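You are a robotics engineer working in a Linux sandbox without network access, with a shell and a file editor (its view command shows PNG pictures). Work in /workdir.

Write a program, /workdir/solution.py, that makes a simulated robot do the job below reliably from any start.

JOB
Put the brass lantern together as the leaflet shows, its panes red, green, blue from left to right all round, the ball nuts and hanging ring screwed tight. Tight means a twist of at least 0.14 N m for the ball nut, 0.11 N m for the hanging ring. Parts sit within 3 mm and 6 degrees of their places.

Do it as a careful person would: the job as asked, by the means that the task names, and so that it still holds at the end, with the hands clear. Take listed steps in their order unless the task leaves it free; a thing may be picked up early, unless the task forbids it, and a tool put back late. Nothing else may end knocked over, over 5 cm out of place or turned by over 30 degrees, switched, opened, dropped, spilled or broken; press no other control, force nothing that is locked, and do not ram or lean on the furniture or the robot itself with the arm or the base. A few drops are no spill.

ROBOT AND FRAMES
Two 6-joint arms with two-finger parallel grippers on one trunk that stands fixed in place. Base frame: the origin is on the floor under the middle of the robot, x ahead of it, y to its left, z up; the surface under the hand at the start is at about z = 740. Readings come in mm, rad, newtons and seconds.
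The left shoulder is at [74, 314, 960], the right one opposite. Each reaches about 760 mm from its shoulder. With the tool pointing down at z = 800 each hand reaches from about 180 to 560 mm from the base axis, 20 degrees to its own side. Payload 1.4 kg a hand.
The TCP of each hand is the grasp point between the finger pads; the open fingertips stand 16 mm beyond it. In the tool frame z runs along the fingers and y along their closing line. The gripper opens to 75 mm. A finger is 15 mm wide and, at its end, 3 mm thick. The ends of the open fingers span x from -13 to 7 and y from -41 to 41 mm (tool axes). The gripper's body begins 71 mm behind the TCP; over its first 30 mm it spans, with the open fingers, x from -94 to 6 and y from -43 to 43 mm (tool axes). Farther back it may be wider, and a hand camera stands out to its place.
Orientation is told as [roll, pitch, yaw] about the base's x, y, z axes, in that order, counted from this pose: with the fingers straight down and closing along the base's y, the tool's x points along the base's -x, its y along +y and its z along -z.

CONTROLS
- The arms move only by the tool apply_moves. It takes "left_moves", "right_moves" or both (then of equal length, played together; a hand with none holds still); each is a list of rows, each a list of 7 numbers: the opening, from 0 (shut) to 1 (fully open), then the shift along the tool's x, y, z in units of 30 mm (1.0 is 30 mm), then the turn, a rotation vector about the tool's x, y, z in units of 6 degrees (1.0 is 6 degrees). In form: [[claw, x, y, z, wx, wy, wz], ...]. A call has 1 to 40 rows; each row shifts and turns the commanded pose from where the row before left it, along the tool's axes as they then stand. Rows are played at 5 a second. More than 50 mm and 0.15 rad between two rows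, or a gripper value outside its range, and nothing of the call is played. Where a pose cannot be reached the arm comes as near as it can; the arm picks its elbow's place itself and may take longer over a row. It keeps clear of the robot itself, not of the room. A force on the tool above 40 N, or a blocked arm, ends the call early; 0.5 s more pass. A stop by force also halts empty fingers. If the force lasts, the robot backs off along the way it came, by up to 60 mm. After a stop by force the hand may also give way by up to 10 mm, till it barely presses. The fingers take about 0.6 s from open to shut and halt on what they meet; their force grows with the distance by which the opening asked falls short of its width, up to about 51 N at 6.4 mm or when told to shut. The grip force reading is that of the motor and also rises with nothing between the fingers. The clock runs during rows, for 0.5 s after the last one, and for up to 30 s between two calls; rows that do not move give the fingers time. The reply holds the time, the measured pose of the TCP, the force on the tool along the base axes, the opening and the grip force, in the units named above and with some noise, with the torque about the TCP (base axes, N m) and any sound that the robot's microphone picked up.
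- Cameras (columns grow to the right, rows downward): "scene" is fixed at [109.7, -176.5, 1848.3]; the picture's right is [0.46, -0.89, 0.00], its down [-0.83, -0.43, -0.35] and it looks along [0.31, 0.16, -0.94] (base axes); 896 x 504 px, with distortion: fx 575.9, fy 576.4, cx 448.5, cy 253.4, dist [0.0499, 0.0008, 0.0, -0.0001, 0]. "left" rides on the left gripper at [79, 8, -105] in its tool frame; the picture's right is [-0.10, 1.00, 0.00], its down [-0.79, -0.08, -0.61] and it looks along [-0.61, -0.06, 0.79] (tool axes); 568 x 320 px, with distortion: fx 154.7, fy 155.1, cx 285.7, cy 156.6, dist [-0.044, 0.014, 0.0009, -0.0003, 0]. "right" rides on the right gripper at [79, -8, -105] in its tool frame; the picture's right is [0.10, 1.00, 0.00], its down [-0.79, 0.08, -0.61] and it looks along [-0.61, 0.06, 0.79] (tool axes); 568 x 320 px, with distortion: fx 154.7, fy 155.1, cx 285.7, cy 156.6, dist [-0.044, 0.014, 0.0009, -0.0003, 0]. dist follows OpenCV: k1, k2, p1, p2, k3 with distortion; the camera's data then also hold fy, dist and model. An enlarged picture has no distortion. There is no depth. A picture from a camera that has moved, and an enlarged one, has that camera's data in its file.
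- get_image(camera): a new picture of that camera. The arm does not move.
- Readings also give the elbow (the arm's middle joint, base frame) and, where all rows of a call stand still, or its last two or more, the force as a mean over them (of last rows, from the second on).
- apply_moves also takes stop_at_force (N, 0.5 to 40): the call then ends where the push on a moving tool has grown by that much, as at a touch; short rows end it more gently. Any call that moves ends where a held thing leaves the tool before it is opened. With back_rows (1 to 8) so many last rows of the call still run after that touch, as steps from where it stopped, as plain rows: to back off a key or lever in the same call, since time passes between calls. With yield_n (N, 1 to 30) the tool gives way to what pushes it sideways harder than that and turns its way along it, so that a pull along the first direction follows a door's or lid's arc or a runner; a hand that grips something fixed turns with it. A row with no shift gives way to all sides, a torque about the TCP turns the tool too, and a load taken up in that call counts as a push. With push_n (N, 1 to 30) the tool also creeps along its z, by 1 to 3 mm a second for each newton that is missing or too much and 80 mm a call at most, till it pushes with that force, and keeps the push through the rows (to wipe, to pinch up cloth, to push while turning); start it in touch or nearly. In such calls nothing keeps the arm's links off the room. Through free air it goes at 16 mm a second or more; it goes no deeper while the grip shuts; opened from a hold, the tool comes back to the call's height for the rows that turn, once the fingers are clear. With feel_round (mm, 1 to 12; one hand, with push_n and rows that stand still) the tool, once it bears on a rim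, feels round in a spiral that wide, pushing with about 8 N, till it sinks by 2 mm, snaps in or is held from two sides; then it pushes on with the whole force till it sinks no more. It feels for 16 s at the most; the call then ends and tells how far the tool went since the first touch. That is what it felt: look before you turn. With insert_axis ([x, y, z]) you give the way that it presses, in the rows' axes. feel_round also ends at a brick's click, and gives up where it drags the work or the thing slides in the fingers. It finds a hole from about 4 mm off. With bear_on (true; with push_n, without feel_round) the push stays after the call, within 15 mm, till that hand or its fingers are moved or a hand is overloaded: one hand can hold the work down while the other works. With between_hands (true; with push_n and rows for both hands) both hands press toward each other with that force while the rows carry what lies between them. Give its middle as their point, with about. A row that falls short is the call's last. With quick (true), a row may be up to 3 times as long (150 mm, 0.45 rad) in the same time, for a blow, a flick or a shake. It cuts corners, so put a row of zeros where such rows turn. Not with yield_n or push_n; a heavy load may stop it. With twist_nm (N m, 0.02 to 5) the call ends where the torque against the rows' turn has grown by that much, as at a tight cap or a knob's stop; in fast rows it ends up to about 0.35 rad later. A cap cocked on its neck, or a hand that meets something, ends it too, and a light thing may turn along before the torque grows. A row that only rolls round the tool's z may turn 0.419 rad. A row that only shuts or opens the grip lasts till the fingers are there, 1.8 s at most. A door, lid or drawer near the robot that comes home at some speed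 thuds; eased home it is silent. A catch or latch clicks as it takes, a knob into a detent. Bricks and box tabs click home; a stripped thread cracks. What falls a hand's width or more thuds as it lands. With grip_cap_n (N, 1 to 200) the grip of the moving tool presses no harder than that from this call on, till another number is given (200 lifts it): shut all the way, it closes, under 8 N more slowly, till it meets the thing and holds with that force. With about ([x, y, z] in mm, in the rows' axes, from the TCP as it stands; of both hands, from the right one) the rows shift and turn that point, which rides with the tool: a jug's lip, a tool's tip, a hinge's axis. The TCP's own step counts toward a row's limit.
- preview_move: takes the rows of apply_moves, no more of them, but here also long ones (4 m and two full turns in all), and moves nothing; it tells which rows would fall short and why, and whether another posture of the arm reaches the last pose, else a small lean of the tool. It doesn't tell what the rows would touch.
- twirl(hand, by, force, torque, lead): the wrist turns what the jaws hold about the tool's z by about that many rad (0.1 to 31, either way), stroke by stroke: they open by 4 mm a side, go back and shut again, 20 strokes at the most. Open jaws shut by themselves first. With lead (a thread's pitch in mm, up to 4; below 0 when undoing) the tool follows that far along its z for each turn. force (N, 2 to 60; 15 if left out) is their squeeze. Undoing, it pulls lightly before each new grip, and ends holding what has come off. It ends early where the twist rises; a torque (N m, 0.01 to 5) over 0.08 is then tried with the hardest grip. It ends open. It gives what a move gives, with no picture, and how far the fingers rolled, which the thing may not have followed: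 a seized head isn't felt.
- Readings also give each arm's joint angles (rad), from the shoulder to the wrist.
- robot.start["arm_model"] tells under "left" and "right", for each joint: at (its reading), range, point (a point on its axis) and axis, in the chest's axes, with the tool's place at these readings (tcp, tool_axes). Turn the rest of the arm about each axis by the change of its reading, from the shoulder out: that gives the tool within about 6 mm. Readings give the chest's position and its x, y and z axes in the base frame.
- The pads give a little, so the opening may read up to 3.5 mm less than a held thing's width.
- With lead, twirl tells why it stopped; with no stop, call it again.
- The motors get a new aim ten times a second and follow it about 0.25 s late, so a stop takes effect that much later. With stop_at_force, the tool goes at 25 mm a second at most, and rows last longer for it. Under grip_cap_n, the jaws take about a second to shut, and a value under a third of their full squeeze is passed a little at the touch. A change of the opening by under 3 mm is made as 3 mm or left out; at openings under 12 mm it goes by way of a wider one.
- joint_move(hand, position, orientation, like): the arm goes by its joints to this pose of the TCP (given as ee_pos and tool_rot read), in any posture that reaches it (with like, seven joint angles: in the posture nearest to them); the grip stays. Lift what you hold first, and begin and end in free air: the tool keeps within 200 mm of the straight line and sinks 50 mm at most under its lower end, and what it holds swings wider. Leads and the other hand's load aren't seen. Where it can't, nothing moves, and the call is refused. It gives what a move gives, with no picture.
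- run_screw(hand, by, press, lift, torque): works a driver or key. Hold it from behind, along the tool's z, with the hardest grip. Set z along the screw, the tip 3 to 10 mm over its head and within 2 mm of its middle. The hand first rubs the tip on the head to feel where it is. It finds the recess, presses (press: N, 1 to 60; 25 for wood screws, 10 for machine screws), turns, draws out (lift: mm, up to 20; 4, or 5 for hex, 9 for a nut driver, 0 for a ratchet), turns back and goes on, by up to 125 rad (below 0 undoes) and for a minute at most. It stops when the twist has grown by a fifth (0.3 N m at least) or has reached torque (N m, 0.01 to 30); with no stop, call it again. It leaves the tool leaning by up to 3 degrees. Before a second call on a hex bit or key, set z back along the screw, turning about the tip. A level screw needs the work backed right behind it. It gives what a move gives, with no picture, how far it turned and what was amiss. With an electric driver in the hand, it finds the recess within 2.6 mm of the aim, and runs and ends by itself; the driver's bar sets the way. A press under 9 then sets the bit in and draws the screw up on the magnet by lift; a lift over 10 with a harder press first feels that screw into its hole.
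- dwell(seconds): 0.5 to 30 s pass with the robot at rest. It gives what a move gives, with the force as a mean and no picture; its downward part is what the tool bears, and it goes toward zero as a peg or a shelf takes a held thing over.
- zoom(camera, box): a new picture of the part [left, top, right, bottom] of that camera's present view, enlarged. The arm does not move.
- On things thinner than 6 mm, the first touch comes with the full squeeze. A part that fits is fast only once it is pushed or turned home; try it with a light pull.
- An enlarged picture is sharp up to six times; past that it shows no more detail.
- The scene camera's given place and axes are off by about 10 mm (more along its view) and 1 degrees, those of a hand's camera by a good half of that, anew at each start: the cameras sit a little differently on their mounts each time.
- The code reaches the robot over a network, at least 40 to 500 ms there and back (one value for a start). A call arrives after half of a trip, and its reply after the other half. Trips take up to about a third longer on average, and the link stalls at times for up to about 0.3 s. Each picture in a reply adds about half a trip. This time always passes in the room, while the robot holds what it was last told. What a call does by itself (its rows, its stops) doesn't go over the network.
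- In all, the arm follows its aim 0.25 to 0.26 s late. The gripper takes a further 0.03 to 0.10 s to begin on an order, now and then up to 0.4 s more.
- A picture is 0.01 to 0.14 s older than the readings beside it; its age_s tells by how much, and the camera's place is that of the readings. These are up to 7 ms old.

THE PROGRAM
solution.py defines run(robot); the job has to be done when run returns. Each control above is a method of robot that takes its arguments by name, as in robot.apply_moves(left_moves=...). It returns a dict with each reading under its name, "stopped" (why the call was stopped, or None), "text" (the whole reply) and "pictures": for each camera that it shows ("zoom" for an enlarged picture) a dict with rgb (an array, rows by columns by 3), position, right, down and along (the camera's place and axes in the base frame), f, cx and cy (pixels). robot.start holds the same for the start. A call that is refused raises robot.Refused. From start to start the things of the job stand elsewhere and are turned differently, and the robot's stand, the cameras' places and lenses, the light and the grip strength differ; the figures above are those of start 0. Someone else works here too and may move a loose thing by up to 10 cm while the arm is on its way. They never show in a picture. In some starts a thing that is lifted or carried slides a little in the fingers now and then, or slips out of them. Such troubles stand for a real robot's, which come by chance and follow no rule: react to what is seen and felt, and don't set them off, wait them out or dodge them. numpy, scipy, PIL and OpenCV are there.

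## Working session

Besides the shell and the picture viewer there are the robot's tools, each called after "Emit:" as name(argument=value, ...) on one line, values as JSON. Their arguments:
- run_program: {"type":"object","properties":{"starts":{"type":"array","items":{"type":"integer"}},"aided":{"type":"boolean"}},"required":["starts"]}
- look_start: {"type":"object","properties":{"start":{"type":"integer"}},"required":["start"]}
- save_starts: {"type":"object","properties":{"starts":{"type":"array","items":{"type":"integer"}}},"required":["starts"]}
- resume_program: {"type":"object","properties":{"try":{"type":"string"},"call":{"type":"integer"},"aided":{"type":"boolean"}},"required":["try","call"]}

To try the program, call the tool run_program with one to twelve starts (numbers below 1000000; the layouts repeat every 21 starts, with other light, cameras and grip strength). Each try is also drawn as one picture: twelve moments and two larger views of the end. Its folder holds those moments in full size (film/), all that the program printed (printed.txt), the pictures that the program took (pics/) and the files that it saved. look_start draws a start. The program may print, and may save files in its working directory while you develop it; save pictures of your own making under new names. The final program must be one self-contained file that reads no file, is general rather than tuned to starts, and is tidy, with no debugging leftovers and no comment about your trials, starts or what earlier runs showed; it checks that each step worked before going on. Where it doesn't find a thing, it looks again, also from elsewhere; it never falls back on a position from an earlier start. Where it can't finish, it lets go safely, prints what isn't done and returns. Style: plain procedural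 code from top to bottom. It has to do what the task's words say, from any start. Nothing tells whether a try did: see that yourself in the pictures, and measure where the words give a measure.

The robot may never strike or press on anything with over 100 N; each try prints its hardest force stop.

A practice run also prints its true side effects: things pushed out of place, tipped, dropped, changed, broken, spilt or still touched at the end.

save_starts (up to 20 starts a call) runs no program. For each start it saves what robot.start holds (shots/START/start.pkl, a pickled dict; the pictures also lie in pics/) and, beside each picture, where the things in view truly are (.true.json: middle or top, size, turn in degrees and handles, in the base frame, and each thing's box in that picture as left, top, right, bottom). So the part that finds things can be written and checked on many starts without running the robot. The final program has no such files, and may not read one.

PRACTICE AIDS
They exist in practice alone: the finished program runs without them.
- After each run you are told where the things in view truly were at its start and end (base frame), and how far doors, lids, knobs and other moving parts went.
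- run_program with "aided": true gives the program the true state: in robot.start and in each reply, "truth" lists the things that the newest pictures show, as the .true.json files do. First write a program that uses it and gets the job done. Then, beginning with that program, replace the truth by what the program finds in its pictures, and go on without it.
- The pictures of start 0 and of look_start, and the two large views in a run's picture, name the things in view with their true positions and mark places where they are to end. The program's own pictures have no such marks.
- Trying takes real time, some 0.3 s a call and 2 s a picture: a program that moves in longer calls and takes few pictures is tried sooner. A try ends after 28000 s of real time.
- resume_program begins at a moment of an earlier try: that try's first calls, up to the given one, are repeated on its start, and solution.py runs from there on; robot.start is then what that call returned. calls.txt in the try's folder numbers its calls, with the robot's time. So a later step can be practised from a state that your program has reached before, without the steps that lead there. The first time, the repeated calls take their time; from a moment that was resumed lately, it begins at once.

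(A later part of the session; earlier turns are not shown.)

```bash
cd /workdir; ls; ls dev dev/src; wc -l dev/src/*.py; cat dev/src/10_geometry.py dev/src/20_models.py
```

```text
__pycache__
dev
pics
runs
shots
solution.py
start0
dev:
__pycache__
base0.py
dog.py
e1.py
e2.py
e3.py
e4.py
e5.py
eng0.py
fit2.pkl
k0.py
lib.py
mk.sh
sfit.py
src
t1.py
t10.py
t11.py
t12.py
t13.py
t2.py
t3.py
t4.py
t5.py
t6.py
t7.py
t8.py
t9.py
tools.py

dev/src:
10_geometry.py
20_models.py
30_arm.py
40_plan.py
50_vision.py
60_find.py
70_grip.py
   92 dev/src/10_geometry.py
  140 dev/src/20_models.py
  152 dev/src/30_arm.py
  128 dev/src/40_plan.py
  268 dev/src/50_vision.py
  241 dev/src/60_find.py
   59 dev/src/70_grip.py
 1080 total
"""Puts the brass lantern together.

The hand cameras fit models of the parts to their pictures. Views of the frame first calibrate both
arms. The frame is then pulled within reach and each part is picked, measured in the fingers,
steered over its place, set in and checked. Lengths are in mm, angles in rad, poses are 4 x 4 matrices.
"""
import cv2
import numpy as np
from numpy.linalg import inv, norm
from scipy.optimize import least_squares
from scipy.spatial.transform import Rotation

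X, Y, Z = np.eye(3)
PI = np.pi
DEG = PI / 180
SIDE = {'left': 1, 'right': -1}
TABLE = 740.0
BOARD = 8.0

job = {}
arms = {}


# ---------------------------------------------------------------- geometry

def at(position):
    """Pose(s) that only shift."""
    position = np.asarray(position, float)
    pose = np.tile(np.eye(4), position.shape[:-1] + (1, 1))
    pose[..., :3, 3] = position
    return pose


def shift(x=0.0, y=0.0, z=0.0):
    return at(np.stack(np.broadcast_arrays(x, y, z), -1))


def spin(axis, angle=1.0):
    """Pose(s) that only turn, by the rotation vector axis * angle."""
    vector = np.asarray(angle, float)[..., None] * axis
    size = norm(vector, axis=-1)[..., None, None] + 1e-12
    cross = np.cross(np.eye(3), vector[..., None, :]) / size
    pose = at(np.zeros_like(vector))
    pose[..., :3, :3] += np.sin(size) * cross + (1 - np.cos(size)) * cross @ cross
    return pose


def twist(six):
    """Pose(s) from a shift and a rotation vector."""
    return at(six[..., :3]) @ spin(six[..., 3:])


def untwist(pose):
    turn = Rotation.from_matrix(pose[..., :3, :3].reshape(-1, 3, 3)).as_rotvec()
    return np.concatenate([pose[..., :3, 3], turn.reshape(pose.shape[:-2] + (3,))], -1)


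def apply(pose, points):
    """Points (n x 3) as placed by each of the poses."""
    return np.asarray(points, float) @ np.swapaxes(pose[..., :3, :3], -1, -2) + pose[..., None, :3, 3]


def unit(vector):
    return vector / (norm(vector, axis=-1, keepdims=True) + 1e-12)


def combos(*choices):
    """Every combination of the choices, as one flat array for each."""
    return [axis.ravel() for axis in np.meshgrid(*choices, indexing='ij')]


def around(count):
    return np.arange(count) * 2 * PI / count


def between(start, end, shares):
    """Poses on the straight way from start to end."""
    step = untwist(inv(start) @ end)
    return start[..., None, :, :] @ twist(step[..., None, :] * np.asarray(shares)[:, None])


def tilt_of(pose):
    return np.arccos(np.clip(pose[..., 2, 2], -1, 1))


def heading_of(vector):
    return np.arctan2(vector[..., 1], vector[..., 0])


DOWN = spin(Y, PI)


# ---------------------------------------------------------------- models of the parts and the gripper

def solid(points, faces):
    """A closed surface: its triangles, and its edges with the normals of the two faces at each."""
    points = np.asarray(points, float)
    _, first, same = np.unique(points.round(4) + 0.0, axis=0, return_index=True, return_inverse=True)
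    faces = first[same.ravel()][faces]
    normals = np.cross(points[faces[:, 1]] - points[faces[:, 0]], points[faces[:, 2]] - points[faces[:, 0]])
    real = norm(normals, axis=1) > 1e-9
    faces, normals = faces[real], unit(normals[real])
    owner, edges = {}, []
    for index, face in enumerate(faces):
        for a, b in zip(face, np.roll(face, -1)):
            other = owner.get((b, a))
            if other is not None and normals[index] @ normals[other] < 0.99999:
                edges.append((a, b, index, other))
            owner[a, b] = index
    edges = np.array(edges)
    pairs = normals[edges[:, 2:]]
    return {'faces': points[faces], 'edges': points[edges[:, :2]], 'normals': pairs,
            'sharp': (pairs[:, 0] * pairs[:, 1]).sum(1) < np.cos(0.56)}


def bands(rings, count):
    """Triangles that join rings of points."""
    ring, index = combos(np.arange(rings - 1), np.arange(count))
    a, b = ring * count + index, ring * count + (index + 1) % count
    return np.vstack([np.c_[a, b, b + count], np.c_[a, b + count, a + count]])


def lathe(profile, sides):
    """Turns a profile of (radius, height) points about z."""
    points = [(r * np.cos(a), r * np.sin(a), z) for r, z in profile for a in around(sides)]
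    return solid(points, bands(len(profile), sides))


def loft(rings, cap=((0, 1, 2), (0, 2, 3))):
    """Joins rings of points from the bottom up, and closes both ends with the cap's triangles."""
    count, cap = len(rings[0]), np.array(cap)
    faces = [bands(len(rings), count), cap[:, ::-1], cap + count * (len(rings) - 1)]
    return solid(np.concatenate(rings), np.vstack(faces))


def rectangle(x0, x1, y0, y1, z):
    return [(x0, y0, z), (x1, y0, z), (x1, y1, z), (x0, y1, z)]


def moved(model, pose):
    return {'faces': apply(pose, model['faces']), 'edges': apply(pose, model['edges']),
            'normals': model['normals'] @ pose[:3, :3].T, 'sharp': model['sharp']}


def joined(*models):
    return {key: np.concatenate([model[key] for model in models]) for key in models[0]}


def block(x, y, low, high, place=np.eye(4), radius=0.0):
    """An obstacle: a box of half widths x and y whose upright edges are rounded."""
    return np.r_[inv(place @ shift(z=(low + high) / 2)).ravel(), x, y, (high - low) / 2, radius]


def drum(radius, low, high, place=np.eye(4)):
    return block(radius, radius, low, high, place, radius)


FLOOR, POST_TOP, STUD_TOP, STUD_CIRCLE, SLOT = 28.0, 140.0, 157.0, 63.5, 55.0
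CORNERS = spin(Z, around(6))
SIDES = spin(Z, around(6) + PI / 6)
STUDS = CORNERS[::2] @ shift(STUD_CIRCLE)
LOOP = shift(z=32.5) @ spin(X, PI / 2)
STUD = lathe([(0, POST_TOP), (3, POST_TOP), (3, STUD_TOP - 1), (2, STUD_TOP), (0, STUD_TOP)], 12)
HOLE = lathe([(0, 7.9), (3.8, 7.9), (3.8, 8.05), (0, 8.05)], 6)
MARKS = {kind: joined(*[moved(mark, pose) for pose in STUDS]) for kind, mark in (('frame', STUD), ('crown', HOLE))}


def frame_model():
    base = lathe([(0, 0), (80, 0), (80, 3), (70.3, 12.7), (70.3, 20.5), (76, 27.5), (76, FLOOR), (0, FLOOR)], 6)
    seat = lathe([(23.5, FLOOR), (26, FLOOR), (26, 34), (23.5, 34), (23.5, FLOOR)], 24)
    jaw = apply(SIDES[0], [(61.1, -21.15, 0), (58, -21.15, 0), (58, -26.8, 0),
                           (52, -26.8, 0), (52, -21.15, 0), (49, -21.15, 0)])
    section = np.vstack([[70.55, 0, 0], jaw, [56.6, 0, 0], jaw[::-1] * (1, -1, 1)])
    half = np.array([(0, 1, 3), (1, 2, 3), (0, 3, 4), (0, 4, 7), (4, 5, 6), (4, 6, 7)])
    post = loft([section + FLOOR * Z, section + POST_TOP * Z], np.vstack([half, (14 - half[:, ::-1]) % 14]))
    return joined(base, seat, *[moved(post, pose) for pose in CORNERS], MARKS['frame'])


def pane_model():
    rims = [(26, 0, 2.5), (22.3, 3.7, 2.5), (22.3, 3.7, 1.5), (0, 55, 1.5)]
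    rims = [(w, edge, -y) for w, edge, y in rims[::-1]] + rims
    rings = [[(-w, y, edge), (-w, y, 110 - edge), (w, y, 110 - edge), (w, y, edge)] for w, edge, y in rims]
    return solid(np.concatenate(rings), bands(len(rings), 4))


def dome_model():
    roof = lathe([(0, 0), (42, 0), (42, 8), (50.5, 8), (43, 41), (12.9, 69), (0, 69)], 6)
    return joined(roof, lathe([(0, 69), (11, 69), (11, 86), (3, 86), (3, 95), (0, 95)], 12))


def ring_model():
    tube = [(16.5 + 3 * np.cos(a), 3 * np.sin(a)) for a in np.r_[around(12), 0]]
    return joined(lathe([(0, 8), (3, 8), (3, 0), (10.6, 0), (10.6, 15), (0, 15)], 20), moved(lathe(tube, 12), LOOP))


MODELS = {
    'frame': frame_model(),
    'cup': lathe([(0, 0), (22.5, 0), (22.5, 24), (19.7, 24), (19.7, 3), (0, 3)], 24),
    'candle': lathe([(0, 0), (17.9, 0), (17.9, 61.5), (16, 63.5), (0, 63.5)], 24),
    'pane': pane_model(),
    'crown': joined(lathe([(44.1, 0), (77, 0), (77, 8), (44.1, 8), (44.1, 0)], 6), MARKS['crown']),
    'dome': dome_model(),
    'nut': lathe([(0, 8), (3, 8), (3, 0), (10.6, 0), (10.6, 13), (5.7, 16.3), (7.7, 21.2), (6.1, 25.7), (0, 29.5)], 20),
    'ring': ring_model(),
}
GLASS = loft([rectangle(-22.3, 22.3, -1, 1, z) for z in (22, 50, 78, 106.3)])
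HEIGHT = {kind: model['faces'][..., 2].max() for kind, model in MODELS.items()}
SIZE = {kind: norm(model['faces'] - Z * HEIGHT[kind] / 2, axis=2).max() for kind, model in MODELS.items()}
BLOCKS = {
    'frame': [drum(80, 0, FLOOR)] + [drum(3.5, POST_TOP, STUD_TOP, pose) for pose in STUDS]
    + [block(6.1, 6.5, FLOOR, POST_TOP, pose @ shift(SLOT, y)) for pose in SIDES for y in (-27.6, 27.6)],
    'cup': [drum(23, 0, 24)],
    'candle': [drum(18, 0, 64), drum(2, 64, 72)],
    'pane': [block(26, 2.5, 0, 110)],
    'crown': [block(14.3, 36, 0, 8, pose @ shift(52.4)) for pose in SIDES],
    'dome': [drum(50, 0, 45), drum(36, 45, 57), drum(23, 57, 68), drum(11, 68, 95)],
    'nut': [drum(11, 0, 14), drum(8, 14, 29.5)],
    'ring': [drum(11, 0, 15), drum(19.5, -3, 3, LOOP)],
}

# A finger from its root to its tip: z, its extent toward -x, and its thickness.
FINGER = np.array([(-66, -98, 24), (-53, -98, 24), (-45, -71, 21), (-37, -55, 18), (-28, -46, 15), (-20, -38, 12),
                   (-12, -31, 9), (-5, -25, 6.5), (2, -18, 5), (9, -12, 4), (16, -6, 3)], float)
FINGER_BLIND = loft([rectangle(x - 1.5, 9.5, -0.5, thick + 1.5, z + 1.5) for z, x, thick in FINGER[[0, 1, 3, 7, 10]]])
BODY_BLIND = loft([rectangle(-95, 10, -45, 45, z) for z in (-200, -66)])
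FINGER_POINTS = np.array([(x, y, z) for z, reach, thick in FINGER
                          for x in np.linspace(reach, 7.5, int(3 - reach / 14)) for y in (0, thick)])
BODY_BALLS = np.array([(x, y, -81, 13) for x in (-78, -53, -28, -3) for y in (-32, -11, 11, 32)]
                      + [(-44, 0, -110, 34), (-44, 0, -140, 34), (-44, 0, -166, 40), (85, 0, -118, 21)]
                      + [(x, 0, -121, 9) for x in (5, 25, 45, 65)], float)
```

```bash
cd /workdir; cat dev/src/30_arm.py dev/src/40_plan.py
```

```text
# ---------------------------------------------------------------- the arms

LOWEST = np.array([-2.5, -0.4, 0.55, -1.46, 0.3, -1.98])
HIGHEST = np.array([2.9, 1.98, 2.9, 1.47, 2.85, 1.98])
FOREARM = np.hypot(245, 60)


def shoulder(hand):
    return shift(60, 300 * SIDE[hand], 960)


def links(hand, q):
    """Poses of the forearm, the wrist and the tool of the ideal arm at joint angles q."""
    side, q = SIDE[hand], np.moveaxis(q, -1, 0)
    upper = shoulder(hand) @ spin(Z, -side * q[0]) @ shift(20) @ spin(Y, q[1])
    forearm = upper @ shift(z=264) @ spin(Y, q[2] - PI / 2)
    wrist = forearm @ shift(245, 0, 60) @ spin(Y, q[3] - PI / 2)
    tool = wrist @ shift(z=-74) @ spin(X, side * (q[4] - PI / 2)) @ spin(Z, side * q[5]) @ shift(-44, 0, -166.3) @ DOWN
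    return forearm, wrist, tool


def ideal_joints(hand, tool):
    """Joint angles of the ideal arm for tool poses. Out of reach, the elbow comes out beyond its end."""
    side = SIDE[hand]
    centre = (inv(shoulder(hand)) @ tool @ shift(-44, 0, -166.3))[..., :3, 3]
    heading = heading_of(centre)
    local = spin(Z, -heading) @ tool
    pitch = np.arctan2(-local[..., 0, 2], -local[..., 2, 2])
    lean = np.arcsin(np.clip(local[..., 1, 2], -1, 1))
    out = np.hypot(centre[..., 0], centre[..., 1]) - 20 + 74 * np.sin(pitch)
    up = centre[..., 2] + 74 * np.cos(pitch)
    bend = np.arccos(np.clip((out ** 2 + up ** 2 - 264 ** 2 - FOREARM ** 2) / (2 * 264 * FOREARM), -1, 1))
    lift = np.arctan2(out, up) - np.arctan2(FOREARM * np.sin(bend), 264 + FOREARM * np.cos(bend))
    elbow = bend + np.arctan2(60, 245)
    roll = heading_of((spin(X, -lean) @ spin(Y, -pitch) @ local @ DOWN)[..., :3, 0])
    return np.stack([-side * heading, lift, elbow, pitch + PI - lift - elbow, PI / 2 + side * lean, side * roll], -1)


def stand(hand, errors):
    """How far the arm's foot is off. The errors are six each for the joints, the foot and the camera."""
    return shoulder(hand) @ twist(errors[6:12]) @ inv(shoulder(hand))


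def true_links(hand, q, errors=None):
    errors = arms[hand]['errors'] if errors is None else errors
    return stand(hand, errors) @ np.array(links(hand, q + errors[:6]))


def joints_for(hand, tool):
    """The joint readings at which the tool truly has this pose."""
    errors = arms[hand]['errors']
    return ideal_joints(hand, inv(stand(hand, errors)) @ tool) - errors[:6]


def leeway(q):
    """How far the joints are from their ends."""
    return np.minimum(q - LOWEST, HIGHEST - q).min(-1)


def read_pose(hand):
    roll, pitch, yaw = job['readings'][hand + '_tool_rot']
    return at(job['readings'][hand + '_ee_pos']) @ spin(Z, yaw) @ spin(Y, pitch) @ spin(X, roll) @ DOWN


def read_joints(hand):
    return ideal_joints(hand, read_pose(hand))


def tool_pose(hand):
    return true_links(hand, read_joints(hand))[2]


def goal_pose(hand):
    return true_links(hand, arms[hand]['goal'])[2]


def gap(hand):
    return job['readings'][hand + '_grip_width']


def call(control, **arguments):
    reply = getattr(job['robot'], control)(**arguments)
    if 'left_ee_pos' in reply:
        job['readings'] = reply
    return reply


def restart(hand):
    """After a call that moved the command by itself: takes the arm's place as its command."""
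    arms[hand].update(goal=read_joints(hand), trim=np.zeros(6), aim=read_pose(hand))


def take_up_slack(hand):
    """Makes the next moves count from where the arm is, whatever sag and friction hold it off its goal."""
    arm, q = arms[hand], read_joints(hand)
    arm.update(goal=q, trim=np.clip(arm['trim'] + arm['goal'] - q, -0.12, 0.12))


def play(hand, goals, **options):
    """Plays one row for each set of joint angles. Tells whether all were played in full."""
    arm = arms[hand]
    for first in range(0, len(goals), 40):
        batch = np.array(goals[first:first + 40])
        aims = links(hand, batch + arm['trim'])[2]
        steps = untwist(inv(np.concatenate([[arm['aim']], aims[:-1]])) @ aims) / np.repeat([30, 6 * DEG], 3)
        rows = [[arm['opening'] / 75, *step] for step in steps.round(6).tolist()]
        reply = call('apply_moves', **{hand + '_moves': rows}, **options)
        arm.update(goal=batch[-1], aim=aims[-1])
        if reply['stopped'] or 'short' in reply['text']:
            restart(hand)
            return False
    return True


def paced(hand, path, pace):
    """Rows along a fine path of joint angles, eased at both ends; a pace of 1 is full speed."""
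    tools = links(hand, path)[2]
    steps = untwist(inv(tools[:-1]) @ tools[1:])
    effort = np.max([norm(steps[:, :3], axis=1) / 45, norm(steps[:, 3:], axis=1) / 0.135,
                     abs(np.diff(path, axis=0)).max(1) / 0.2], 0)
    length = np.r_[0, np.cumsum(effort)]
    count = int(length[-1] / pace) + (3 if length[-1] > pace / 2 else 1)
    speeds = np.minimum(np.minimum(np.arange(count) + 1, count - np.arange(count)) / 2, 1)
    marks = np.cumsum(speeds) / speeds.sum() * length[-1]
    return list(np.stack([np.interp(marks, length, joint) for joint in path.T], 1))


def glide(hand, *poses, pace=0.3, **options):
    """Moves the tool along straight lines through the poses."""
    goals, start = [], goal_pose(hand)
    for pose in poses:
        path = joints_for(hand, between(start, pose, np.linspace(0, 1, 30)))
        if leeway(path).min() < -0.1:
            return False
        goals, start = goals + paced(hand, path, pace), pose
    return play(hand, goals, **options)


def settle(hand, pose, tolerance=0.9):
    """Corrects the command until the readings have the tool at the pose."""
    for _ in range(3):
        if norm(tool_pose(hand)[:3, 3] - pose[:3, 3]) < tolerance:
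            break
        take_up_slack(hand)
        glide(hand, pose)


def set_fingers(hand, opening, **options):
    arms[hand]['opening'] = float(np.clip(opening, 0, 75))
    play(hand, [arms[hand]['goal']], **options)


# ---------------------------------------------------------------- keeping clear

def other(hand):
    return 'left' if hand == 'right' else 'right'


def placed(blocks, pose):
    blocks = np.array(blocks)
    blocks[:, :16] = (blocks[:, :16].reshape(-1, 4, 4) @ inv(pose)).reshape(-1, 16)
    return list(blocks)


def pose_of(part):
    """Parts that are built in ride with the frame."""
    return job['frame']['pose'] @ part['seat'] if 'seat' in part else part['pose']


def obstacles(hand, ignore=(), other_arm=True):
    """The robot's trunk and other arm, the room, and all parts that are known and not in this hand."""
    blocks = [block(300, 520, 0, 872, shift(-128)), block(200, 400, 0, 1400, shift(-150)),
              drum(105, -900, 40, shoulder(hand)), drum(105, -900, 290, shoulder(other(hand)))] + job['room']
    if other_arm:
        forearm, wrist, tool = true_links(other(hand), arms[other(hand)]['goal'])
        blocks += [block(185, 55, -20, 115, forearm @ shift(120)), drum(55, -120, 50, wrist),
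                   block(65, 70, -200, -35, tool @ shift(-44)), block(40, 55, -35, 30, tool @ shift(-20)),
                   block(55, 30, -145, -90, tool @ shift(55))]
    for part in job['parts']:
        if not any(part is skipped for skipped in (*ignore, arms[hand]['part'])):
            blocks += placed(BLOCKS[part['kind']], pose_of(part))
    return np.array(blocks)


def distance_to(blocks, points):
    """Distance from each point to the nearest block."""
    flat = points.reshape(-1, 3).astype(np.float32)
    low, high = flat.min(0), flat.max(0)
    nearest = np.full(len(flat), 200, np.float32)
    for row in blocks.astype(np.float32):
        pose, half, radius = row[:16].reshape(4, 4), row[16:19], row[19]
        span = abs(pose[:3, :3]) @ (high - low) / 2
        if (abs(pose[:3, :3] @ (low + high) / 2 + pose[:3, 3]) - span - half).max() > 90:
            continue
        x, y, z = abs(pose[:3, :3] @ flat.T + pose[:3, 3:]) - (half - (radius, radius, 0))[:, None].astype(np.float32)
        flank = np.hypot(np.maximum(x, 0), np.maximum(y, 0)) + np.minimum(np.maximum(x, y), 0) - radius
        outside = np.hypot(np.maximum(flank, 0), np.maximum(z, 0))
        nearest = np.minimum(nearest, outside + np.minimum(np.maximum(flank, z), 0))
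    return nearest.reshape(points.shape[:-1])


def clearance(hand, q, blocks, opening, load=None, ground=TABLE):
    """Least distance from the arm at joint angles q, with the load's points, to the blocks and the ground."""
    forearm, wrist, tool = true_links(hand, q)
    fingers = FINGER_POINTS + Y * opening / 2
    hand_points = np.vstack([fingers, fingers * (1, -1, 1)] + ([] if load is None else [load]) + [BODY_BALLS[:, :3]])
    points = np.concatenate([apply(tool, hand_points), apply(wrist, [(0, 0, 0), (0, 0, -40)]),
                             apply(forearm, [(x, 0, 55) for x in (0, 60, 120, 180)])], -2)
    radii = np.r_[np.zeros(len(hand_points) - len(BODY_BALLS)), BODY_BALLS[:, 3], [40] * 6]
    return (np.minimum(distance_to(blocks, points), points[..., 2] - ground) - radii).min(-1)


def load_points(hand):
    """Points of the held part, in the tool's axes."""
    part = arms[hand]['part']
    if part is None:
        return None
    corners = np.unique(MODELS[part['kind']]['faces'].reshape(-1, 3).round(1), axis=0)
    return apply(part['grip'], corners[::len(corners) // 50 + 1])


def penalties(hand, routes, opening, blocks, margin=3.0, wanted=12.0, ground=TABLE, load=None):
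    """What each route (a row of tool poses) costs for being near a joint's end or an obstacle; inf if it can't be."""
    q = joints_for(hand, routes)
    room = leeway(q).min(1)
    costs = np.full(len(routes), np.inf)
    possible = np.flatnonzero((room > 0) & (abs(np.diff(q, axis=1)).max((1, 2), initial=0) < 1.6))
    for first in range(0, len(possible), 100):
        batch = possible[first:first + 100]
        clear = clearance(hand, q[batch], blocks, opening, load, ground).min(1)
        tight = np.clip(wanted - clear, 0, None) / (wanted - margin) + 4 * np.clip(0.15 - room[batch], 0, None)
        costs[batch] = np.where(clear < margin, np.inf, tight)
    return costs


def plan(hand, end):
    """Corners of a clear path in joint space from the arm's goal to the end, or None."""
    arm, blocks, load = arms[hand], obstacles(hand), load_points(hand)
    ends = np.array([arm['goal'], end])
    places = true_links(hand, ends)[2][:, :3, 3]
    spare = clearance(hand, ends, blocks, arm['opening'], load)

    def is_clear(a, b):
        path = np.linspace(a, b, int(abs(b - a) @ (22, 20, 16, 12, 10, 7)) + 3)
        away = norm(true_links(hand, path)[2][:, None, :3, 3] - places, axis=2)
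        needed = np.minimum((np.minimum(spare, 25) - 3 + 0.1 * away).min(1), 22)
        return (clearance(hand, path, blocks, arm['opening'], load) > needed).all()

    if is_clear(*ends):
        return list(ends)
    random = np.random.default_rng(0)
    stops = ends[0] + random.uniform(-0.1, 1.1, (600, 1)) * (ends[1] - ends[0])
    stops += random.normal(size=(600, 6)) * random.uniform(0.1, 0.7, (600, 1))
    stops = stops[leeway(stops) > 0]
    stops = stops[clearance(hand, stops, blocks, arm['opening'], load) > 30]
    stops = stops[np.argsort(norm(stops[:, None] - ends, axis=2).sum(1))][:120]
    reached = [], []
    for stop in stops:
        sides = [is_clear(tip, stop) for tip in ends]
        if all(sides):
            return [ends[0], stop, ends[1]]
        if any(sides):
            reached[sides.index(True)].append(stop)
    pairs = sorted(((a, b) for a in reached[0] for b in reached[1]), key=lambda pair: norm(pair[0] - pair[1]))
    return next(([ends[0], a, b, ends[1]] for a, b in pairs[:120] if is_clear(a, b)), None)


def travel(hand, pose):
    """Brings the tool to the pose along a clear path. Tells whether it got there."""
    arm, end = arms[hand], joints_for(hand, pose)
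    corners = plan(hand, end)
    if corners is None:
        return False
    pace = 0.9 if arm['part'] is None else 0.6
    goals = [q for a, b in zip(corners, corners[1:]) for q in paced(hand, np.linspace(a, b, 40), pace)]
    if arm['part'] is None and abs(arm['trim']).max() < 0.02:
        arm['trim'] = np.zeros(6)
    return play(hand, goals)
```

```bash
cd /workdir; cat dev/src/50_vision.py
```

```text
# ---------------------------------------------------------------- pictures

def camera_pose(hand, q, errors=None):
    errors = arms[hand]['errors'] if errors is None else errors
    return true_links(hand, q, errors)[2] @ arms[hand]['mount'] @ twist(errors[12:])


def lens_of(picture):
    return np.array([[picture['f'], 0, picture['cx']], [0, picture.get('fy') or picture['f'], picture['cy']], [0, 0, 1]])


def project(lens, local):
    return local[..., :2] / np.maximum(local[..., 2:], 1e-3) * np.diag(lens)[:2] + lens[:2, 2]


def tints_of(rgb):
    """Log ratios of red to green and of green to blue."""
    logs = np.log(cv2.GaussianBlur(rgb.astype(np.float32), (0, 0), 1.0) + 6)
    return logs[..., :2] - logs[..., 1:]


def above(values, level):
    return np.clip((values - level) / 0.16 + 0.5, 0, 1)


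def make_view(hand, picture):
    """A picture made ready for fitting: its edge features, colour masks and what the grippers hide."""
    logs = np.log(cv2.GaussianBlur(picture['rgb'].astype(np.float32), (0, 0), 0.7) + 25)
    tints = tints_of(picture['rgb']) - arms[hand]['wood']
    red, yellow = tints[..., 0], tints[..., 1]
    masks = {'brass': above(yellow, 0.2) * above(red, -0.15), 'pink': above(red, 0.12) * above(-yellow, 0.24),
             'red': above(red - 0.3 * yellow, 0.13) * above(-yellow, -0.15) * above(yellow, -0.45),
             'green': above(0.5 * yellow - red, 0.16) * above(yellow, -0.3) * above(-red, 0.1),
             'blue': above(-yellow, 0.42) * above(-red, 0.05)}
    blinds = []
    for owner in SIDE:
        tool, half = tool_pose(owner), gap(owner) / 2
        finger = FINGER_BLIND['faces'] + Y * half
        faces = np.concatenate([finger, finger[:, ::-1] * (1, -1, 1), BODY_BLIND['faces']])
        blinds.append(apply(tool, faces))
    q = read_joints(hand)
    view = {'hand': hand, 'q': q, 'camera': camera_pose(hand, q), 'lens': lens_of(picture), 'tints': tints,
            'features': 2 * logs - logs.mean(2, keepdims=True), 'blinds': np.concatenate(blinds)}
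    seen = 1 - cover(view, view['blinds'])
    view['masks'] = {name: ((mask - 0.5) * seen).astype(np.float32) for name, mask in masks.items()}
    return view


def cover(view, faces):
    """Mask of the pixels that the faces cover."""
    mask = np.zeros(view['tints'].shape[:2], np.uint8)
    local = apply(inv(view['camera']), faces)
    for corners in project(view['lens'], local[local[..., 2].min(1) > 10]):
        cv2.fillConvexPoly(mask, corners.round().astype(np.int32), 1)
    return mask


def snap(hand, target, radius):
    """An enlarged view that holds a ball of this radius round the target."""
    whole = arms[hand]['picture']
    size = np.array(whole['rgb'].shape[1::-1], float)
    local = apply(inv(camera_pose(hand, read_joints(hand))), [target])
    middle = cv2.projectPoints(local, np.zeros(3), np.zeros(3), lens_of(whole), np.array(whole['dist'], float))[0].ravel()
    half = size * np.clip(whole['f'] * radius * norm(local) / local[0, 2] ** 2 / size[1], 1 / 12, 0.49)
    middle = np.clip(middle, half, size - half)
    reply = call('zoom', camera=hand, box=np.r_[middle - half, middle + half].tolist())
    return make_view(hand, reply['pictures']['zoom'])


def pointing(direction):
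    """Turn(s) that take z into the direction."""
    return spin(unit(np.cross(Z, direction)), np.arccos(np.clip(direction[..., 2], -1, 1)))


def take_viewpoint(hand, target, distance, side, spread=0.35, unlike=(), margin=20.0, ignore=()):
    """Moves the camera to about that distance and side of the target, with the fingers out of the way."""
    random, count = job['random'], 2500
    sides = unit(unit(np.asarray(side, float)) + random.normal(size=(count, 3)) * spread)
    distances = distance * random.uniform(0.9, 1.35, count)
    rays = unit(np.c_[random.uniform(-0.38, -0.24, count), random.uniform(-0.4, 0.4, count), np.ones(count)])
    eyes = target + sides * distances[:, None]
    tools = at(eyes) @ pointing(-sides) @ spin(Z, random.uniform(-PI, PI, count)) @ inv(pointing(rays))
    tools = tools @ at(-arms[hand]['mount'][:3, 3])
    q = joints_for(hand, tools)
    costs = norm(sides - unit(np.asarray(side, float)), axis=1) * 0.5 / spread + 2 * distances / distance
    costs += 0.4 * abs(q - arms[hand]['goal']).max(1)
    if len(unlike):
        costs -= 3 * norm((q[:, None] - unlike) * (1, 1, 1, 1, 1, 0.6), axis=2).min(1)
    sight = target + sides[:, None] * np.linspace(25, 0.7 * distance, 7)[:, None]
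    costs += np.clip(15 - distance_to(obstacles(hand, ignore), sight).min(1), 0, 25) / 10
    best = np.argsort(costs + 100 * (leeway(q) < 0))[:400]
    tools, q = tools[best], q[best]
    costs = costs[best] + penalties(hand, tools[:, None], arms[hand]['opening'], obstacles(hand), margin, margin + 10,
                                    load=load_points(hand))
    for _ in range(4):
        if costs.min() < np.inf and travel(hand, tools[costs.argmin()]):
            return True
        costs += 3 * (norm(q - q[costs.argmin()], axis=1) < 0.5)
    return False


# ---------------------------------------------------------------- fitting models to pictures

def hidden(points, faces):
    """Which points lie behind one of the faces; both are given in the camera's axes."""
    volume = (faces[:, 0] * np.cross(faces[:, 1], faces[:, 2])).sum(1)
    facing = (volume < -1e-6) & (faces[..., 2].max(1) > 0)
    faces, volume = faces[facing], volume[facing, None]
    points = (points - 0.6 * unit(points)).astype(np.float32)
    a, b, c = (points @ (np.cross(faces[:, k - 1], faces[:, k]) / volume).T.astype(np.float32) for k in range(3))
    return ((np.minimum(np.minimum(a, b), c) > 0) & (a + b + c > 1)).any(1)


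def outline(model, pose, spacing, creases=True):
    """Points along the edges that the model shows at this pose in the camera's axes, and their directions."""
    facing = (model['normals'] * (inv(pose)[:3, 3] - model['edges'][:, :1])).sum(2) > 0
    edges = apply(pose, model['edges'][(facing[:, 0] != facing[:, 1]) | (model['sharp'] & facing.all(1) & creases)])
    spans = edges[:, 1] - edges[:, 0]
    marks = np.r_[0, np.cumsum(norm(np.cross(spans, unit(edges[:, 0])), axis=1) + 1e-9)]
    spots = np.arange(spacing / 2, marks[-1], spacing)
    index = np.searchsorted(marks, spots, 'right') - 1
    shares = (spots - marks[index]) / np.diff(marks)[index]
    return edges[index, 0] + spans[index] * shares[:, None], spans[index]


def sample(image, pixels):
    pixels = pixels.astype(np.float32)
    return cv2.remap(image, pixels[..., 0], pixels[..., 1], cv2.INTER_LINEAR)


def probes(view, part, pose, inset):
    """Points of the part's body, points just inside its silhouette and points just outside, in its own axes."""
    model, local = GLASS if part['kind'] == 'pane' else MODELS[part['kind']], inv(view['camera']) @ pose
    points, spans = outline(model, local, SIZE[part['kind']] / 9, creases=False)
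    steps = inset * unit(np.cross(points, spans))
    faces = apply(local, model['faces'])
    left, right = hidden(9 * (points + steps), faces), hidden(9 * (points - steps), faces)
    steps *= np.where(left, 1, -1)[:, None]
    inner, outer = (apply(inv(local), (points + sign * steps)[left != right]) for sign in (1, -1))
    middles = model['faces'].mean(1)
    areas = np.cumsum(norm(np.cross(*np.diff(model['faces'], axis=1).swapaxes(0, 1)), axis=1))
    return middles[np.searchsorted(areas, np.linspace(0.02, 0.98, 16) * areas[-1])], inner, outer


def mask_mean(view, part, poses, points):
    pixels = project(view['lens'], apply(inv(view['camera']) @ poses, points))
    return sample(view['masks'][part['colour']], pixels).mean(-1) if len(points) else np.zeros(len(poses))


def contrast(view, part, poses, points):
    """How well the part's silhouette at each of the poses matches its colour in the picture, up to 1."""
    body, inner, outer = (mask_mean(view, part, poses, each) for each in points)
    return 0.4 * body + 0.7 * inner - 0.9 * outer


def scan(view, part, middle, reach, rests, step=4.0):
    """Tries the resting poses all over a disc of the table; gives the likely poses, the best first."""
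    x, y = combos(*[np.arange(-reach, reach + 1, step)] * 2)
    places = at(np.c_[x + middle[0], y + middle[1], 0 * x][np.hypot(x, y) <= reach])
    found, scores = [np.zeros((0, 4, 4))], [[]]
    for rest in rests:
        points = probes(view, part, shift(middle[0], middle[1]) @ rest, 2.5)
        poses = places[mask_mean(view, part, places, apply(rest, points[0])) > 0.15] @ rest
        if len(poses):
            score = contrast(view, part, poses, points)
            best = np.argsort(-score)[:40]
            found.append(poses[best])
            scores.append(score[best])
    return np.concatenate(found)[np.argsort(-np.concatenate(scores))]


def climb(views, part, pose, spread, rounds=7):
    """Improves the silhouette's match by ever finer random steps about the part's middle."""
    middle, score = shift(z=HEIGHT[part['kind']] / 2), 0.0
    for stage in range(rounds):
        if stage % 3 == 0:
            points = [probes(view, part, pose, 2.5 - 0.2 * stage) for view in views]
        steps = job['random'].normal(size=(200, 6)) * spread * 0.7 ** stage
        steps[0] = 0
        pivot = at((pose @ middle)[:3, 3])
        poses = pivot @ twist(steps) @ inv(pivot) @ pose
        scores = np.mean([contrast(view, part, poses, each) for view, each in zip(views, points)], 0)
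        pose, score = pivot @ twist(steps[np.argsort(-scores)[:8]].mean(0)) @ inv(pivot) @ pose, scores.max()
    return pose, score


def edge_samples(view, camera, model, pose, faces, width):
    """Visible points on the model's edges, how a push moves them across, and the picture's edges near them."""
    lens, local = view['lens'], inv(camera) @ pose
    points, spans = outline(model, local, 5 * norm(local[:3, 3]) / lens[0, 0])
    pixels = project(lens, points)
    keep = (pixels > 4).all(1) & (pixels < np.array(view['tints'].shape[1::-1]) - 5).all(1) & (points[:, 2] > 20)
    keep[keep] = ~hidden(points[keep], faces)
    points, pixels = points[keep], pixels[keep]
    if not keep.any():
        return np.zeros((0, 3)), np.zeros((0, 3)), np.zeros((0, 1)), np.zeros((0, 1))
    planes = np.cross(points, spans[keep])
    planes /= norm(planes[:, :2], axis=1, keepdims=True) + 1e-9
    across, steps = planes[:, None, :2], np.arange(-width - 2, width + 3)[:, None]
    profile = np.mean([sample(view['features'], pixels[:, None] + across * steps + along * across[..., ::-1] * (1, -1))
                       for along in (-1.5, 0, 1.5)], 0)
    slope = norm(profile[:, 2:] - profile[:, :-2], axis=2)
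    before, here, after = slope[:, :-2], slope[:, 1:-1], slope[:, 2:]
    peaks = (here > before) & (here >= after) & (here > 0.05)
    offsets = steps[2:-2, 0] + peaks * 0.5 * (before - after) / np.minimum(before - 2 * here + after, -1e-6)
    pushes = planes * lens[0, 0] / points[:, 2:] @ camera[:3, :3].T
    return apply(camera, points), pushes, offsets, peaks * here ** 2 / (here ** 2 + 0.04)


def body(model, pose, pivot, slack, turn):
    """Something to fit: it may shift by about slack and turn by about turn, in the axes of the pivot."""
    return {'model': model, 'pose': pose, 'pivot': pivot, 'sigma': np.r_[slack * np.ones(3), turn * np.ones(3)]}


def fit(views, bodies, blurs=(3, 2, 1.4, 1), shakes=None):
    """Lays the bodies' edges on those in all views. Moves the bodies, and notes how well each is borne out."""
    shakes = shakes or [0.5] * len(views)
    nodes = bodies + [body(None, view['camera'], view['camera'], shake, shake * 0.2 * DEG) for view, shake in zip(views, shakes)]
    prior = np.concatenate([node['sigma'] for node in nodes]) ** -2.0
    state = np.zeros((len(nodes), 6))
    for blur in blurs:
        poses = [node['pivot'] @ twist(six) @ inv(node['pivot']) @ node['pose'] for node, six in zip(nodes, state)]
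        solids = np.concatenate([apply(pose, each['model']['faces']) for each, pose in zip(bodies, poses)])
        terms = []
        for eye, view in enumerate(views, len(bodies)):
            faces = np.concatenate([apply(inv(poses[eye]), solids), apply(inv(view['camera']), view['blinds'])])
            for index, each in enumerate(bodies):
                points, pushes, offsets, weights = edge_samples(view, poses[eye], each['model'], poses[index], faces, int(3 * blur) + 2)
                slopes = np.zeros((len(points), len(nodes), 6))
                for node, sign in ((index, 1), (eye, -1)):
                    pivot = nodes[node]['pivot'] @ at(state[node, :3])
                    local = sign * pushes @ pivot[:3, :3]
                    slopes[:, node] = np.c_[local, np.cross(apply(inv(pivot), points), local)]
                terms.append((index, slopes.reshape(len(points), state.size), offsets, weights))
        step = np.zeros(state.size)
        for _ in range(6):
            normal, pull, support = np.diag(prior), -prior * (state.ravel() + step), [[] for _ in bodies]
            for index, slopes, offsets, weights in terms:
                misses = offsets - (slopes @ step)[:, None]
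                shares = weights * np.exp(-0.5 * (misses / blur) ** 2)
                shares /= shares.sum(1, keepdims=True) + 0.25
                normal += slopes.T @ (slopes * shares.sum(1, keepdims=True)) / (2 * blur ** 2)
                pull += slopes.T @ (shares * misses).sum(1) / (2 * blur ** 2)
                support[index].extend(shares.sum(1))
            step += np.linalg.solve(normal, pull)
        state += step.reshape(-1, 6)
    for each, six, values in zip(bodies, state, support):
        each['pose'] = each['pivot'] @ twist(six) @ inv(each['pivot']) @ each['pose']
        each['score'] = sum(values) / (len(values) + 10)


def loose_body(kind, pose, slack=4.0, turn=5 * DEG):
    return body(MODELS[kind], pose, at((pose @ shift(z=HEIGHT[kind] / 2))[:3, 3]), slack, turn)


def with_holes_right(views, kind, pose):
    """Of the two turns that a hexagon allows, the one in which the studs or their holes show in the pictures."""
    marks, support = MARKS[kind], []
    for turned in (pose, pose @ CORNERS[1]):
        values = []
        for view in views:
            faces = apply(inv(view['camera']), np.concatenate([apply(turned, MODELS[kind]['faces']), view['blinds']]))
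            _, _, offsets, weights = edge_samples(view, view['camera'], marks, turned, faces, 4)
            values.extend((weights * (abs(offsets) < 2.5)).max(1))
        support.append(sum(values) / (len(values) + 5))
    return pose @ CORNERS[int(support[1] > support[0])]
```

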